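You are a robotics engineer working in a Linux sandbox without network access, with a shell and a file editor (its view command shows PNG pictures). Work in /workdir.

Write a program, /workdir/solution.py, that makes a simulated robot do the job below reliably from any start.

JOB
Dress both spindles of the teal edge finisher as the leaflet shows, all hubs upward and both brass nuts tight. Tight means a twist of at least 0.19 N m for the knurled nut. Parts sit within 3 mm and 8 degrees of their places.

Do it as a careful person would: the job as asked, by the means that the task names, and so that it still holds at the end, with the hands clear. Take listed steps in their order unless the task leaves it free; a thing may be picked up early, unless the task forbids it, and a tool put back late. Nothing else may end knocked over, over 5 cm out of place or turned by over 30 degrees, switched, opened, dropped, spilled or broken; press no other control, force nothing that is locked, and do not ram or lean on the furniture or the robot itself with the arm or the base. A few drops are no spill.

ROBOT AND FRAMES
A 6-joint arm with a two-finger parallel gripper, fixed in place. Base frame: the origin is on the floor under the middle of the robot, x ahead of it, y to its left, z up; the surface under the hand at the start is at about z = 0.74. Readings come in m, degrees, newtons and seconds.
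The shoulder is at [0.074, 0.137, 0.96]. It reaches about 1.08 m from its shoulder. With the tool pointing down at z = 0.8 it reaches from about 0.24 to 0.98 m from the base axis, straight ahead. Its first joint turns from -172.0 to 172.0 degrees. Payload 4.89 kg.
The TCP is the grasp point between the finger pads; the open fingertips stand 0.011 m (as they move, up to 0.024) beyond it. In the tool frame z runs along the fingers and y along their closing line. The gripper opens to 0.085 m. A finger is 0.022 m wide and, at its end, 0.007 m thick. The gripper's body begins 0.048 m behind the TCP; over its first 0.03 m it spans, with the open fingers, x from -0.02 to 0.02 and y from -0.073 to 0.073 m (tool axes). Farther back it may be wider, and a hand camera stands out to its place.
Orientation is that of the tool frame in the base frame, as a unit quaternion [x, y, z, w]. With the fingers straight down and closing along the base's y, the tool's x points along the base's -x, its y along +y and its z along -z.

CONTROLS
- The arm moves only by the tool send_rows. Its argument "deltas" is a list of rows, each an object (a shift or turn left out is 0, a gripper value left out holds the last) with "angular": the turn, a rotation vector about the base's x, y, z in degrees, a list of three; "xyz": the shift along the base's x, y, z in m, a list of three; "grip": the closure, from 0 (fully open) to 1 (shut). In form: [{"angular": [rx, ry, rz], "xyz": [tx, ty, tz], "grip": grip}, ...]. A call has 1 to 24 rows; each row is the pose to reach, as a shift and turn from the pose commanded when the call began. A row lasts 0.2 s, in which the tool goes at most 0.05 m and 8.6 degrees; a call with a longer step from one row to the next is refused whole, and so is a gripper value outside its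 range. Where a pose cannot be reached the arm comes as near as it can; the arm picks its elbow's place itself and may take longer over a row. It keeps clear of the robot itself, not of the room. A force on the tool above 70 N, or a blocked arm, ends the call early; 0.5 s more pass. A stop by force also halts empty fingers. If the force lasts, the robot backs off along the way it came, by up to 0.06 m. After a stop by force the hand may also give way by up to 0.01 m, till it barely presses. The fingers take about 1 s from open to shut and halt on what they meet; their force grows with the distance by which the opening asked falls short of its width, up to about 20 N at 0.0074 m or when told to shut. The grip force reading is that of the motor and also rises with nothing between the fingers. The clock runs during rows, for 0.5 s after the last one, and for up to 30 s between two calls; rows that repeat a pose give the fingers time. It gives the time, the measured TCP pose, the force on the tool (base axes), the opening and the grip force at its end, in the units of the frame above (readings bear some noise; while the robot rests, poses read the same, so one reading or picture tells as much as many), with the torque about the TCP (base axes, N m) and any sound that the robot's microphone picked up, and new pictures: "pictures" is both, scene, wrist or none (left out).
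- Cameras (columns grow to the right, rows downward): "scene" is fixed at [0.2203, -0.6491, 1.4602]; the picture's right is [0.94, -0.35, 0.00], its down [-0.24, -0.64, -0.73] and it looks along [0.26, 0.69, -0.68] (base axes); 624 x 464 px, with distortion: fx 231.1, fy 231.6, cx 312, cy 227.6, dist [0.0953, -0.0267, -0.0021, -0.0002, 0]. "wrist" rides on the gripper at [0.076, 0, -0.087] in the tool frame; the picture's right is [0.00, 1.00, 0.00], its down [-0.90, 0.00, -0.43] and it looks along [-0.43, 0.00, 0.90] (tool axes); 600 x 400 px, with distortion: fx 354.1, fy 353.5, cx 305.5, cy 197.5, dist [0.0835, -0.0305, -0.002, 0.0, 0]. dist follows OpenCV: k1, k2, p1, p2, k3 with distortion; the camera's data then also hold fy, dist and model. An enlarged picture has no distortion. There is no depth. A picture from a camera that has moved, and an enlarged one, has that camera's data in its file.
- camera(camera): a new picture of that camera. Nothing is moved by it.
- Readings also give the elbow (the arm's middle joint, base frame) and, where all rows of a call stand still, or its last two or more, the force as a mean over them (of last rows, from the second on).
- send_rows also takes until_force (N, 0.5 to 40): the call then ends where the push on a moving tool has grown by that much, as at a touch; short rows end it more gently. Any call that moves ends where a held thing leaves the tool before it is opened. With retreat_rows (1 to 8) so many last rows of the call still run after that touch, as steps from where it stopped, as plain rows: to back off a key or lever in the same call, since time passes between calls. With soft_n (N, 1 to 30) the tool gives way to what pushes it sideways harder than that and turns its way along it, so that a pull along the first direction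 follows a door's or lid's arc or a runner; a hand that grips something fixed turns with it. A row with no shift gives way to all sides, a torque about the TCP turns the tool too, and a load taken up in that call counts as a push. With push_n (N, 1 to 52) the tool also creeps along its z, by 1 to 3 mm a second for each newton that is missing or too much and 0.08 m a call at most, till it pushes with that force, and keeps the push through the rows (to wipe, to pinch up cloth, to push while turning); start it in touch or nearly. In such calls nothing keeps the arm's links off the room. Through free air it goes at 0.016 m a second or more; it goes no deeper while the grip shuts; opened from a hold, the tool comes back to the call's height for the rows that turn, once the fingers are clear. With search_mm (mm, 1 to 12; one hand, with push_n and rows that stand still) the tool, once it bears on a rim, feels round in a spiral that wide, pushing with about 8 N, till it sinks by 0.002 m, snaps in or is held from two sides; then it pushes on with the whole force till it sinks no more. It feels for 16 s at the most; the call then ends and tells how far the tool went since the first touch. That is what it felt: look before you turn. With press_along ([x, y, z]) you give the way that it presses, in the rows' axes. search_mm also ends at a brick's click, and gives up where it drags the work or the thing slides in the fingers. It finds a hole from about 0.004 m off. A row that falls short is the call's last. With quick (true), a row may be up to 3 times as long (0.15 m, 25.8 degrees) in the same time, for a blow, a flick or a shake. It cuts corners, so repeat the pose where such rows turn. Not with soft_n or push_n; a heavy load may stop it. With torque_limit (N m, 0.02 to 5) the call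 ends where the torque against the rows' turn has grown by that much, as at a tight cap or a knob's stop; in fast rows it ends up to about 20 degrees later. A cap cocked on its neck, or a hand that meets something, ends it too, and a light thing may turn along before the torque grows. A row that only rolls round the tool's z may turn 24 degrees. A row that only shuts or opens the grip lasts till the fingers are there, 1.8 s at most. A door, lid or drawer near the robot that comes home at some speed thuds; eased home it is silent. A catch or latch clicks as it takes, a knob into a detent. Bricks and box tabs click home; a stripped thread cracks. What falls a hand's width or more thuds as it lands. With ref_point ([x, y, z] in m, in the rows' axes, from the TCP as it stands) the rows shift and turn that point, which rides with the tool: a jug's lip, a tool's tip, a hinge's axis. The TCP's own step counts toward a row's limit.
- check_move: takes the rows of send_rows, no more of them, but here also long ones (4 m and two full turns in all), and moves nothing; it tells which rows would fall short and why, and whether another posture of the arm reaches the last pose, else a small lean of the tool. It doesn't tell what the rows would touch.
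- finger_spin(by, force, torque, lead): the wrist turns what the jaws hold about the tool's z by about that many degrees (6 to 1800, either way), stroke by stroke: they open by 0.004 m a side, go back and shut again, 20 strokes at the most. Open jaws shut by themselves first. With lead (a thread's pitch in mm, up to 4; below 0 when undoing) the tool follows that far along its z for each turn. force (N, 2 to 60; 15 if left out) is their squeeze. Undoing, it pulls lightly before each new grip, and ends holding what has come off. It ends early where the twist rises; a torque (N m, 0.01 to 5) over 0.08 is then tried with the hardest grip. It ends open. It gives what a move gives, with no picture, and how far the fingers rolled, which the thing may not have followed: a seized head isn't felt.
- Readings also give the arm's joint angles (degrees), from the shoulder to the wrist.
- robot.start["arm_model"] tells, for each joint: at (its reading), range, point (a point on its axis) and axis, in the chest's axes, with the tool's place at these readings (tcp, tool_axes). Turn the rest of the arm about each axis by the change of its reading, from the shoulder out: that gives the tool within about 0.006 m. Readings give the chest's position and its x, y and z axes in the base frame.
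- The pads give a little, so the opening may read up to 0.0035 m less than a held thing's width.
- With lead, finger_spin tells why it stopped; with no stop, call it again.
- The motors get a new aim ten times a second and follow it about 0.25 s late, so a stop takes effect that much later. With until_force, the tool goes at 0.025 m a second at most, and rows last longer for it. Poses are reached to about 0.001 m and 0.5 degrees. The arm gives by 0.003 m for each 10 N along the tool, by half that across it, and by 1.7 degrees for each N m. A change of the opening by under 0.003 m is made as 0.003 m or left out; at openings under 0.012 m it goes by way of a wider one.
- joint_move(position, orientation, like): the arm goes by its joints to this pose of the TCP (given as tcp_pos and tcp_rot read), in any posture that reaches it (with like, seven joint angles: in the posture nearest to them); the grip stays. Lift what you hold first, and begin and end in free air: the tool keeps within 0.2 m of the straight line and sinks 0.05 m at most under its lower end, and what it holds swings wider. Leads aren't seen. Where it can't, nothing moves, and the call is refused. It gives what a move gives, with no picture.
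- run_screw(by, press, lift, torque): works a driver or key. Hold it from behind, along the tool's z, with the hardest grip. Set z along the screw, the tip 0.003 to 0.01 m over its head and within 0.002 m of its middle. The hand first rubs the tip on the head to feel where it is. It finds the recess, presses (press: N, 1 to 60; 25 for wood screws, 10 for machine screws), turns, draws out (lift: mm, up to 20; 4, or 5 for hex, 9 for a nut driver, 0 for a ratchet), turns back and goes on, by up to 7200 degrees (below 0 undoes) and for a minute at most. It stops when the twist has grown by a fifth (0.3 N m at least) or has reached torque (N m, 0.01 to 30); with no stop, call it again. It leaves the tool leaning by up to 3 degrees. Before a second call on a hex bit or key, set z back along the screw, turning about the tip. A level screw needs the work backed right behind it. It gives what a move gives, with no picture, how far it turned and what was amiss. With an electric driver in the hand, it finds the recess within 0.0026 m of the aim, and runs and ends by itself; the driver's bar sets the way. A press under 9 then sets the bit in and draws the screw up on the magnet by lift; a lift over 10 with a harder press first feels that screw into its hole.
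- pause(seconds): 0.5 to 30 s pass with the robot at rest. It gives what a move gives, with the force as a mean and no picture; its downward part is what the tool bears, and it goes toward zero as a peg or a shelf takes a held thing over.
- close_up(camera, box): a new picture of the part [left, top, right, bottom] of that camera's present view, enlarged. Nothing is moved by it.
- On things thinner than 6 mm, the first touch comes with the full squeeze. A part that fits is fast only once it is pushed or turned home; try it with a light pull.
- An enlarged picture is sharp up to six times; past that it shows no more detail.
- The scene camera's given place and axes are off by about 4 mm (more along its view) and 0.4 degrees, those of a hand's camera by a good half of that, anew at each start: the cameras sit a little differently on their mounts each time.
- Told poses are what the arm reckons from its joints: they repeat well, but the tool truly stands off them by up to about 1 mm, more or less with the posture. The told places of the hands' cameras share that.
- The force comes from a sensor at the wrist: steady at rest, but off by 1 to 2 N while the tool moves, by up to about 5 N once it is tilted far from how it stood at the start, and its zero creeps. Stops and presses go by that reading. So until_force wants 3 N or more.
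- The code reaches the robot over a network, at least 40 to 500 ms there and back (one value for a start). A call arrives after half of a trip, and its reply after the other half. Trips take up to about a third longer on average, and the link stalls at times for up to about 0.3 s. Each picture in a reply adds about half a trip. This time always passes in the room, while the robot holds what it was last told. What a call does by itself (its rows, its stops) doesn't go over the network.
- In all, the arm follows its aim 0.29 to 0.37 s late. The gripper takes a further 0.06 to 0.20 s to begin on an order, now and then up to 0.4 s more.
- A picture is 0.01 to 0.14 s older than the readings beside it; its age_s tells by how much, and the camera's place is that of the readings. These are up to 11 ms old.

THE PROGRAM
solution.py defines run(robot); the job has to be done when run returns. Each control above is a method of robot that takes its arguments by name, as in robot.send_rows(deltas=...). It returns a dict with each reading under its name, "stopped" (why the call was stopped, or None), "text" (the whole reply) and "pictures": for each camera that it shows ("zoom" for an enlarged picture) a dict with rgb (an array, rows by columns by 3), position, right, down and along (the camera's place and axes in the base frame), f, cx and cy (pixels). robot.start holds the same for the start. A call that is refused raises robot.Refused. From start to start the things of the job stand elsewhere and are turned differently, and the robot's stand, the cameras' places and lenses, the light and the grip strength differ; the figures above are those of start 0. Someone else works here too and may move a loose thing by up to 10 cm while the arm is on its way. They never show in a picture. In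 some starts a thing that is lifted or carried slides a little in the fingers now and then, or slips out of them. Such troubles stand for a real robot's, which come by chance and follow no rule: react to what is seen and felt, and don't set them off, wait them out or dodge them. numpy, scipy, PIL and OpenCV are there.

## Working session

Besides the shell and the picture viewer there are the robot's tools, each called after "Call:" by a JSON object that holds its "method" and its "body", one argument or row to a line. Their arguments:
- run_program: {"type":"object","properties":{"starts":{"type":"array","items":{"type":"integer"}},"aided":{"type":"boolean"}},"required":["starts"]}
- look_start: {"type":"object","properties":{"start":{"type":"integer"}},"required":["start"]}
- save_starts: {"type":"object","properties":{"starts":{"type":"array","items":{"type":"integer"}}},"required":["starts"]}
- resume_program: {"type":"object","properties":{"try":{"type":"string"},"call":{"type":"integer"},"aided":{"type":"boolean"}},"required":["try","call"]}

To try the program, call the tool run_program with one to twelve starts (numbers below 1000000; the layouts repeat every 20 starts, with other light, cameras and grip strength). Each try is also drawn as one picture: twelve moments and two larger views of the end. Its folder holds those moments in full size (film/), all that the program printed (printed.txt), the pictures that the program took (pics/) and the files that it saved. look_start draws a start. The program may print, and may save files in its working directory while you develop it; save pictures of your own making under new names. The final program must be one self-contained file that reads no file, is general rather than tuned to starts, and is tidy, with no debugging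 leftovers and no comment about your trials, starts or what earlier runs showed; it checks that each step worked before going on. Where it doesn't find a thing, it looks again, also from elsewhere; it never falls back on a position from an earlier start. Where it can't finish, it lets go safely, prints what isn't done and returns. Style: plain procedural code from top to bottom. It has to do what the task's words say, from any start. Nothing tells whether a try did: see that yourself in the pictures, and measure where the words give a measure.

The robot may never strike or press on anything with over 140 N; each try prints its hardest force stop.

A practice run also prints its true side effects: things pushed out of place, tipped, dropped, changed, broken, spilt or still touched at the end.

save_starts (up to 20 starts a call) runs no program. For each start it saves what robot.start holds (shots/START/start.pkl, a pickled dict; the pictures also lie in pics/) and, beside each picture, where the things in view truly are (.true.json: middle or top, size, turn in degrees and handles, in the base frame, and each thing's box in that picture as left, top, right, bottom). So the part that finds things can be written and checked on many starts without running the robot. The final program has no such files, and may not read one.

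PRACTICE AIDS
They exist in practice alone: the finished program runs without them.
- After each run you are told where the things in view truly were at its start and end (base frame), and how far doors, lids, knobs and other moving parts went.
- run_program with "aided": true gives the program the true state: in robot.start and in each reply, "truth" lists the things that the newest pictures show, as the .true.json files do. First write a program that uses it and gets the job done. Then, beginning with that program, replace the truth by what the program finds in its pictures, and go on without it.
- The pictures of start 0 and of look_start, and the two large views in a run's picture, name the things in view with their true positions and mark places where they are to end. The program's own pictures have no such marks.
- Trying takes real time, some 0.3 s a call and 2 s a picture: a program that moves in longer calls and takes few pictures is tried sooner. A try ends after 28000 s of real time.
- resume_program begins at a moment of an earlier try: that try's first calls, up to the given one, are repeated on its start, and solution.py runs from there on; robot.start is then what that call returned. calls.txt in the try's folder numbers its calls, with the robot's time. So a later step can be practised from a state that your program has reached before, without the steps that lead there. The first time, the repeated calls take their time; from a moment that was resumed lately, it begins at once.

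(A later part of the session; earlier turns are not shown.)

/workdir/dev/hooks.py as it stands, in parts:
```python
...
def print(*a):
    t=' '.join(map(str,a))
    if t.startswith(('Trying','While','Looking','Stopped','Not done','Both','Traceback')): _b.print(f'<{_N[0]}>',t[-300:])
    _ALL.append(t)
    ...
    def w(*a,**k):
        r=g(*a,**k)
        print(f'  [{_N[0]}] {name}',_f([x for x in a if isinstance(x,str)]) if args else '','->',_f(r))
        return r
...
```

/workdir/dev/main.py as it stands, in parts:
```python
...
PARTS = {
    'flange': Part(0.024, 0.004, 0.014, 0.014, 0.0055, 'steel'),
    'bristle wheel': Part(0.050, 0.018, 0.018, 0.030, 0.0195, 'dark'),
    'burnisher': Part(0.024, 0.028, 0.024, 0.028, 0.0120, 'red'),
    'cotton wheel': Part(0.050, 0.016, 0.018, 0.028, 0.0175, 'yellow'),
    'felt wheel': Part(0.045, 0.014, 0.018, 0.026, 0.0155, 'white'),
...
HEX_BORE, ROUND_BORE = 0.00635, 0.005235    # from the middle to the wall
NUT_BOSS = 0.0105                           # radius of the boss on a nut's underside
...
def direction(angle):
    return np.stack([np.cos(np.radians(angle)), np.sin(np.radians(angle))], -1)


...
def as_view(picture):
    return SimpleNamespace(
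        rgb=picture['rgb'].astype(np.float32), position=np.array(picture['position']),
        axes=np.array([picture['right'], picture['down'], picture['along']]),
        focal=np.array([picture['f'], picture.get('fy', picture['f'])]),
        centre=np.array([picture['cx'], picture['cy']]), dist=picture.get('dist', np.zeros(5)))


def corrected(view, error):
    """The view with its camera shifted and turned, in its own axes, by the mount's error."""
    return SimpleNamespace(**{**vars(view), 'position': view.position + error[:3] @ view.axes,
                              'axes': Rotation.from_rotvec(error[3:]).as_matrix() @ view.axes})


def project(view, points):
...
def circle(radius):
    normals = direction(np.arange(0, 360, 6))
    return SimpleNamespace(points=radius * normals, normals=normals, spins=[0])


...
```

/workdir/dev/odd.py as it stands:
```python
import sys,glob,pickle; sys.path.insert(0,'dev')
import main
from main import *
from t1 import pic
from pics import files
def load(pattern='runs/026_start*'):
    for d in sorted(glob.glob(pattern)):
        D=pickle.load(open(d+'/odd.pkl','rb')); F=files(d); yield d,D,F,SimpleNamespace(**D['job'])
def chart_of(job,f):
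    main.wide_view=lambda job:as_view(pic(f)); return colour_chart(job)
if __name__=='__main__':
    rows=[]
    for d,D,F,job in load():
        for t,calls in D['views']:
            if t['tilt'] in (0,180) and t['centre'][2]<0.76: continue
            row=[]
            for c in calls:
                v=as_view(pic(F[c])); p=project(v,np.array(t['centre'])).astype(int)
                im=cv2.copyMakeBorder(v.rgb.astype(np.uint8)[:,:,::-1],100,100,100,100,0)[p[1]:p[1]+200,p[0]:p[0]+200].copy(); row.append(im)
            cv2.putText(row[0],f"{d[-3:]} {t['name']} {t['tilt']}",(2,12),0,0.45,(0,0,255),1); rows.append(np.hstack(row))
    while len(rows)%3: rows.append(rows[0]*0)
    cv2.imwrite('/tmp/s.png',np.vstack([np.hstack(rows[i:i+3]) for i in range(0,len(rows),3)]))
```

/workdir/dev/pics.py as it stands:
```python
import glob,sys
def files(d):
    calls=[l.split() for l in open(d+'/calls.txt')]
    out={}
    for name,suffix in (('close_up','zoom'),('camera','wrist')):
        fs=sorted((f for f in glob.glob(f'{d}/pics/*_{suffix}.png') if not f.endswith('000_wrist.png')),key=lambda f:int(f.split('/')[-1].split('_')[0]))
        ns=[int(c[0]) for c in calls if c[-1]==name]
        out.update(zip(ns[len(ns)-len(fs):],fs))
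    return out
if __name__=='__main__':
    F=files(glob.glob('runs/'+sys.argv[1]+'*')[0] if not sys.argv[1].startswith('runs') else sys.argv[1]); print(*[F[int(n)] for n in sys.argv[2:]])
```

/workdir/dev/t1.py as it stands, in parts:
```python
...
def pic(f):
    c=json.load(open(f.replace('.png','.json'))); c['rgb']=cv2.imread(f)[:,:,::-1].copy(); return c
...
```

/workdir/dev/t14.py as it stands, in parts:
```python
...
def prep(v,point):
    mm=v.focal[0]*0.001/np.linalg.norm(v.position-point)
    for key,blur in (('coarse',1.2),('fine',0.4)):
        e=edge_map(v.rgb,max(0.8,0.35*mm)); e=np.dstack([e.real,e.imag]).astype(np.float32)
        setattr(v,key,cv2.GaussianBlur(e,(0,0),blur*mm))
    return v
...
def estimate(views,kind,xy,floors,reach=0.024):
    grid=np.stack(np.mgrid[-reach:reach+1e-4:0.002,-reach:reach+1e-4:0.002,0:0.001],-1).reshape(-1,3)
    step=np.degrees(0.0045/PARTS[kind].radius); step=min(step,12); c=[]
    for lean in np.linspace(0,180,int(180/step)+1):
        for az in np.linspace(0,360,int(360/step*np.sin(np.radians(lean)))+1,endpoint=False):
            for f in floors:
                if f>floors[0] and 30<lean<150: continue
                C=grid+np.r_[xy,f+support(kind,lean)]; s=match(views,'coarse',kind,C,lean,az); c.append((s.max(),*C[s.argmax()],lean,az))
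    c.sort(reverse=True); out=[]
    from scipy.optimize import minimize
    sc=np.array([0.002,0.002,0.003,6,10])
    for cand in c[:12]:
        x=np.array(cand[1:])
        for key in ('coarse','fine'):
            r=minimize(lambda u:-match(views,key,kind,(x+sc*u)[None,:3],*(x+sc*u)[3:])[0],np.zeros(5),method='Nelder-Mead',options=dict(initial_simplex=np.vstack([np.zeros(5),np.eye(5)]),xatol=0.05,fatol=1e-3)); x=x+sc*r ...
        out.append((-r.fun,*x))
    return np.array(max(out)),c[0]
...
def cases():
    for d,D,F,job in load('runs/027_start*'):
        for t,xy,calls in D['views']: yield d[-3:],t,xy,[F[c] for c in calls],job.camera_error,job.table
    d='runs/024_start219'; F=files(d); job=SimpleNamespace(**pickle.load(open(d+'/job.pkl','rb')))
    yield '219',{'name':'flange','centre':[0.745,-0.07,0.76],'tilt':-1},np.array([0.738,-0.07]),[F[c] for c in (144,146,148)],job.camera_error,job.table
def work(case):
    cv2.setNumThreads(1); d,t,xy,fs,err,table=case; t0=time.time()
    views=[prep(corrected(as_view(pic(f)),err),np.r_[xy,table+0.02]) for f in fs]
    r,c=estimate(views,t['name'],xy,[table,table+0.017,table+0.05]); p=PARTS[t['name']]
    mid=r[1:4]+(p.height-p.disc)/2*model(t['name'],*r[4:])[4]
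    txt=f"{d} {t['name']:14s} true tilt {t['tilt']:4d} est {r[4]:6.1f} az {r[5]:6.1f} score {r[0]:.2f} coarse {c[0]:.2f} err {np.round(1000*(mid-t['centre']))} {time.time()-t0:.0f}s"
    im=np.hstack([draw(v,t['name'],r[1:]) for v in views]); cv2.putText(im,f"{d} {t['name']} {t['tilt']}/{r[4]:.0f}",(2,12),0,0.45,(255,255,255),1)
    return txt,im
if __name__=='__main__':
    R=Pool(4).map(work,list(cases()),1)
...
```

View /tmp/s.png

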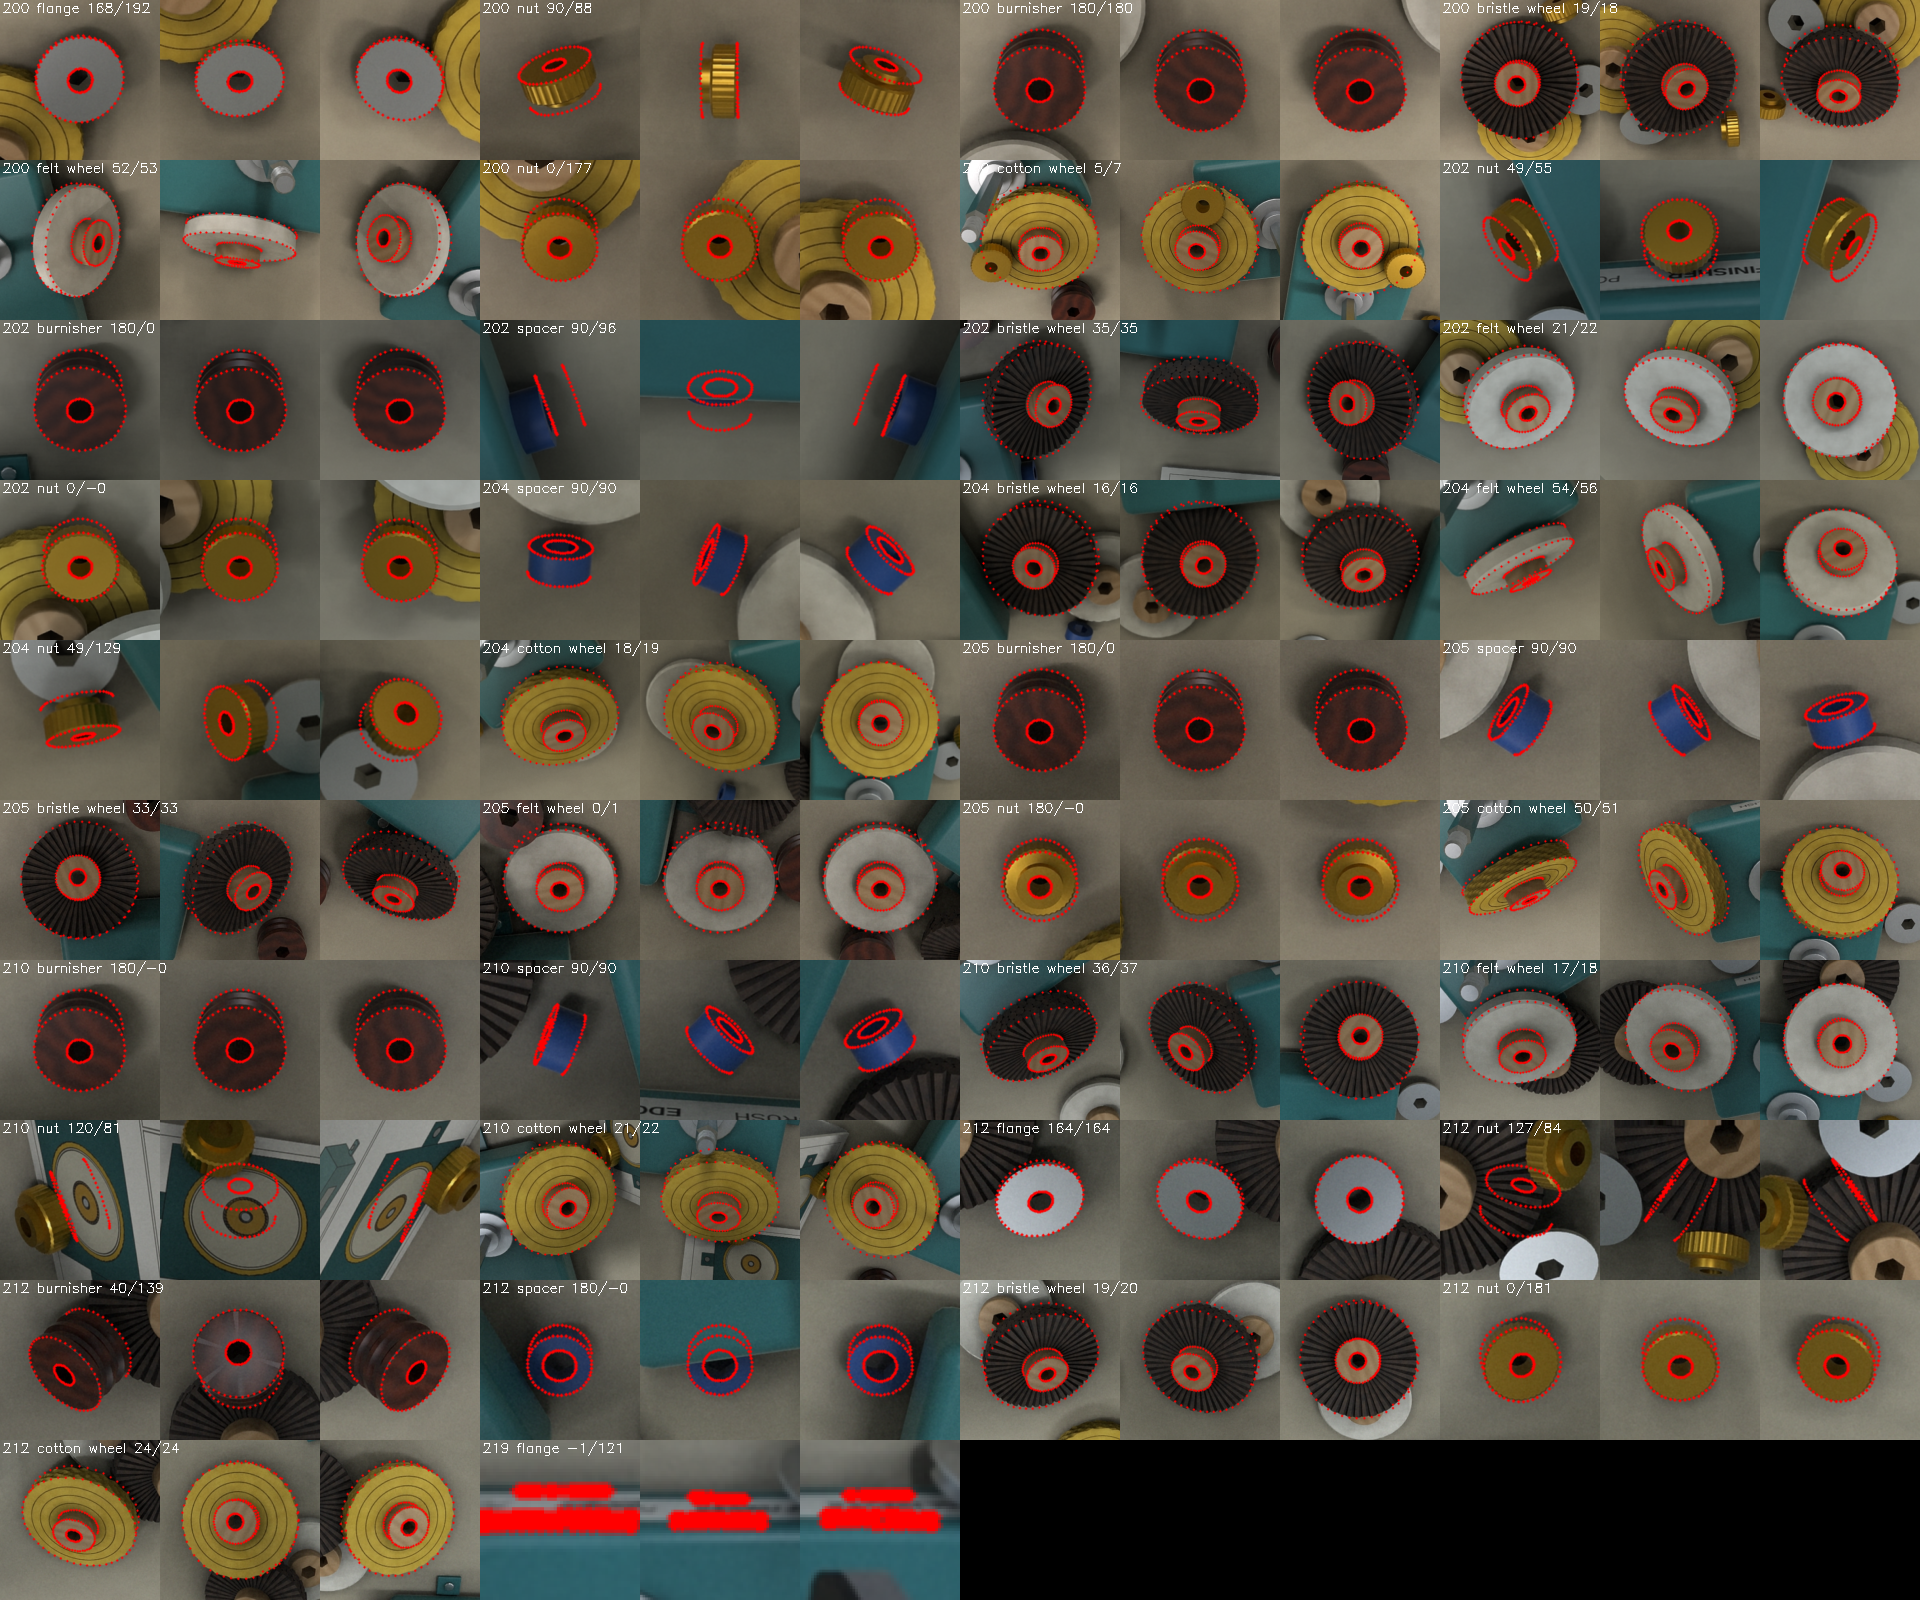

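```bash
cd /workdir; cat > dev/t15.py <<'E'
import sys,time; sys.path.insert(0,'dev')
from odd import *
from multiprocessing import Pool
from scipy.optimize import minimize
from t14 import edge_map,prep,cases
def pieces(kind):
    p=PARTS[kind]
    if kind=='nut': return [(p.radius,0.005,p.height),(NUT_BOSS,0,0.005)]
    return [(p.radius,0,p.disc),(p.hub,p.disc,p.height)][:1+(p.hub<p.radius)]
def axis_of(lean,az): return np.r_[np.sin(np.radians(lean))*direction(az),np.cos(np.radians(lean))]
def contour(kind,axis,sight):
    p=PARTS[kind]; facing=axis@sight; side=np.cross(axis,sight); side/=np.linalg.norm(side); front=np.cross(side,axis)
    face=p.height*(facing>0); strokes=[]
    along=np.arange(41); angle=np.interp(along,[0,2,14,16,40],[-90,-90,90,90,450]); depth=np.interp(along,[0,2,14,16],[0,1,1,0])
    R,lo,hi=pieces(kind)[0]
    for radius,low,high in [*pieces(kind),(ROUND_BORE if kind=='nut' else 0.0067,face,face)]:
        level=low+(high-low)*(depth if facing<0 else 1-depth); flat=radius*direction(angle)
        run=((lo+hi)/2-level)/facing
        shown=(run<0)|(np.hypot(flat[:,0]+run*(front@sight),flat[:,1])>=R-1e-4)
        line=flat@[front,side]+np.outer(level-p.height/2,axis)
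        strokes.append(np.stack([line[:-1],line[1:]],1)[shown[1:]&shown[:-1]])
    return np.concatenate(strokes)
def match(views,key,kind,centres,lean,az):
    axis=axis_of(lean,az); mid=centres.mean(0); total=0
    for v in views:
        to=v.position-mid; px=project(v,mid+contour(kind,axis,to/np.linalg.norm(to)))
        t=(px[:,1]-px[:,0])@[1j,1]; L=abs(t)**POW+1e-9; u=-(t/(abs(t)+1e-9))**2; w=L*(u-ZM*np.average(u,weights=L))/L.sum()
        P=(px.mean(1)[None]+(project(v,centres)-project(v,mid))[:,None]).astype(np.float32)
        e=cv2.remap(getattr(v,key),P,None,cv2.INTER_LINEAR)
        total=total+e[...,0]@w.real+e[...,1]@w.imag
    return total/len(views)
POW,ZM=0.5,1
def support(kind,lean):
    s,c=abs(np.sin(np.radians(lean))),np.cos(np.radians(lean))
    return max(r*s-(z-PARTS[kind].height/2)*c for r,*zs in pieces(kind) for z in zs)
def estimate(views,kind,xy,floors,reach=0.024):
    grid=np.stack(np.mgrid[-reach:reach+1e-4:0.002,-reach:reach+1e-4:0.002,0:0.001],-1).reshape(-1,3)
    step=10; c=[]
    for lean in np.linspace(0,180,int(180/step)+1):
        for az in np.linspace(0,360,int(360/step*np.sin(np.radians(lean)))+1,endpoint=False):
            for f in floors:
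                if f>floors[0] and 30<lean<150: continue
                C=grid+np.r_[xy,f+support(kind,lean)]; s=match(views,'coarse',kind,C,lean,az); c.append((s.max(),*C[s.argmax()],lean,az))
    c.sort(reverse=True); out=[]
    sc=np.array([0.002,0.002,0.003,6,10])
    for cand in c[:12]:
        x=np.array(cand[1:])
        for key in KEYS:
            r=minimize(lambda u:-match(views,key,kind,(x+sc*u)[None,:3],*(x+sc*u)[3:])[0],np.zeros(5),method='Nelder-Mead',options=dict(initial_simplex=np.vstack([np.zeros(5),np.eye(5)]),xatol=0.05,fatol=1e-3)); x=x+sc*r.x
        out.append((-r.fun,*x))
    return np.array(max(out)),c[0]
KEYS=('coarse','fine')
def draw(v,kind,x):
    im=v.rgb.astype(np.uint8)[:,:,::-1].copy(); to=v.position-x[:3]
    for p in project(v,x[:3]+contour(kind,axis_of(*x[3:]),to/np.linalg.norm(to))).mean(1): cv2.circle(im,tuple(int(a) for a in p),int(v.focal[0]>500)*2,(0,0,255),-1)
    c=project(v,x[:3]).astype(int); h=int(v.focal[0]*(PARTS[kind].radius+0.02)/np.linalg.norm(to))
    return cv2.resize(cv2.getRectSubPix(im,(2*h,2*h),(float(c[0]),float(c[1]))),(160,160),interpolation=cv2.INTER_AREA)
def work(case):
    cv2.setNumThreads(1); d,t,xy,fs,err,table=case; t0=time.time()
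    views=[prep(corrected(as_view(pic(f)),err),np.r_[xy,table+0.02]) for f in fs]
    r,c=estimate(views,t['name'],xy,[table,table+0.017,table+0.05]); p=PARTS[t['name']]
    other='spacer' if t['name']!='spacer' else 'nut'
    wrong=estimate(views,'flange' if t['name']!='flange' else 'nut',xy,[table,table+0.05])[0][0] if len(sys.argv)>1 else 0
    txt=f"{d} {t['name']:14s} true {t['tilt']:4d} est {r[4]:6.1f} az {r[5]:6.1f} score {r[0]:.2f} coarse {c[0]:.2f} wrong {wrong:.2f} err {np.round(1000*(r[1:4]-t['centre']))} {time.time()-t0:.0f}s"
    im=np.hstack([draw(v,t['name'],r[1:]) for v in views]); cv2.putText(im,f"{d} {t['name']} {t['tilt']}/{r[4]:.0f}",(2,12),0,0.45,(255,255,255),1)
    return txt,im
if __name__=='__main__':
    R=Pool(2).map(work,list(cases()),1)
    for t,_ in R: print(t)
    rows=[r[1] for r in R if 'nut' in r[0] or 'flange' in r[0] or '202 spacer' in r[0]]
    while len(rows)%4: rows.append(rows[0]*0)
    cv2.imwrite('/tmp/s.png',np.vstack([np.hstack(rows[i:i+4]) for i in range(0,len(rows),4)]))
E
OMP_NUM_THREADS=1 OPENBLAS_NUM_THREADS=1 python3 dev/t15.py 1
```

```text
200 flange         true  168 est  192.5 az   13.8 score 0.72 coarse 0.42 wrong 0.24 err [-0.  1. -1.] 8s
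200 nut            true   90 est   90.6 az   96.2 score 0.39 coarse 0.20 wrong 0.21 err [ 1.  0. -1.] 8s
200 burnisher      true  180 est  180.5 az   20.8 score 0.73 coarse 0.42 wrong 0.68 err [ 0.  1. -0.] 8s
200 bristle wheel  true   19 est   17.7 az   83.6 score 0.59 coarse 0.28 wrong 0.22 err [ 0.  0. -2.] 8s
200 felt wheel     true   52 est   53.4 az  360.3 score 0.54 coarse 0.38 wrong 0.26 err [-0.  1. -1.] 8s
200 nut            true    0 est    2.7 az    3.4 score 0.65 coarse 0.38 wrong 0.24 err [-0.  0. -1.] 8s
200 cotton wheel   true    5 est   -6.1 az  101.7 score 0.69 coarse 0.43 wrong 0.45 err [-0.  0. -1.] 7s
202 nut            true   49 est   46.9 az  181.0 score 0.64 coarse 0.38 wrong 0.29 err [ 0.  0. -3.] 8s
202 burnisher      true  180 est  180.3 az  259.8 score 0.77 coarse 0.47 wrong 0.73 err [ 1.  1. -2.] 7s
202 spacer         true   90 est   50.8 az  346.9 score 0.25 coarse 0.19 wrong 0.17 err [-1.  0. -1.] 7s
202 bristle wheel  true   35 est   32.7 az    0.1 score 0.52 coarse 0.32 wrong 0.24 err [ 0.  1. -2.] 8s
202 felt wheel     true   21 est   22.9 az  273.5 score 0.77 coarse 0.55 wrong 0.58 err [ 1.  1. -2.] 8s
202 nut            true    0 est    0.5 az  125.4 score 0.75 coarse 0.36 wrong 0.38 err [ 1.  0. -2.] 8s
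204 spacer         true   90 est   90.9 az   53.0 score 0.57 coarse 0.32 wrong 0.21 err [ 0.  0. -1.] 7s
204 bristle wheel  true   16 est   15.1 az  130.8 score 0.64 coarse 0.28 wrong 0.25 err [ 0.  0. -2.] 8s
204 felt wheel     true   54 est   55.3 az  269.8 score 0.60 coarse 0.40 wrong 0.28 err [ 0.  0. -0.] 8s
204 nut            true   49 est   47.7 az  247.8 score 0.65 coarse 0.37 wrong 0.72 err [-0.  0. -1.] 8s
204 cotton wheel   true   18 est   18.9 az  267.2 score 0.79 coarse 0.41 wrong 0.58 err [ 0.  0. -1.] 8s
205 burnisher      true  180 est   -0.5 az  182.6 score 0.69 coarse 0.37 wrong 0.64 err [-1.  1. -1.] 7s
205 spacer         true   90 est   90.3 az  287.6 score 0.53 coarse 0.23 wrong 0.16 err [-0.  1. -1.] 7s
205 bristle wheel  true   33 est   34.1 az   90.1 score 0.50 coarse 0.24 wrong 0.21 err [-0. -1. -1.] 8s
205 felt wheel     true    0 est   -0.8 az   81.5 score 0.62 coarse 0.42 wrong 0.41 err [-1. -0. -2.] 8s
205 nut            true  180 est  180.1 az  161.6 score 0.67 coarse 0.39 wrong 0.32 err [-0.  1. -1.] 8s
205 cotton wheel   true   50 est   50.8 az  269.4 score 0.53 coarse 0.34 wrong 0.25 err [-1.  0. -1.] 7s
210 burnisher      true  180 est    0.5 az   16.8 score 0.71 coarse 0.37 wrong 0.66 err [ 0. -0. -1.] 7s
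210 spacer         true   90 est   90.2 az  321.9 score 0.45 coarse 0.20 wrong 0.23 err [-0. -1. -1.] 7s
210 bristle wheel  true   36 est   36.1 az  269.0 score 0.56 coarse 0.21 wrong 0.21 err [-1.  0. -1.] 8s
210 felt wheel     true   17 est   17.7 az  270.3 score 0.67 coarse 0.27 wrong 0.41 err [-1. -0. -2.] 8s
210 nut            true  120 est  122.1 az    0.0 score 0.46 coarse 0.24 wrong 0.31 err [-0. -0. -2.] 7s
210 cotton wheel   true   21 est   21.3 az  361.9 score 0.63 coarse 0.29 wrong 0.44 err [-0. -1. -1.] 7s
212 flange         true  164 est  163.8 az  106.6 score 0.67 coarse 0.37 wrong 0.27 err [ 1.  1. -2.] 8s
212 nut            true  127 est  126.1 az  168.0 score 0.40 coarse 0.20 wrong 0.22 err [ 1.  0. -1.] 7s
212 burnisher      true   40 est   40.3 az  182.2 score 0.58 coarse 0.33 wrong 0.56 err [ 1.  1. -2.] 7s
212 spacer         true  180 est  181.6 az  186.3 score 0.51 coarse 0.27 wrong 0.24 err [ 1.  1. -2.] 7s
212 bristle wheel  true   19 est   18.1 az  273.8 score 0.52 coarse 0.23 wrong 0.23 err [ 1.  0. -2.] 8s
212 nut            true    0 est    1.6 az   35.6 score 0.69 coarse 0.42 wrong 0.31 err [ 1.  1. -2.] 8s
212 cotton wheel   true   24 est  -25.0 az   12.1 score 0.65 coarse 0.41 wrong 0.38 err [ 2.  0. -2.] 8s
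219 flange         true   -1 est  106.1 az  328.7 score 0.61 coarse 0.51 wrong 0.43 err [-4. -2.  2.] 7s
```

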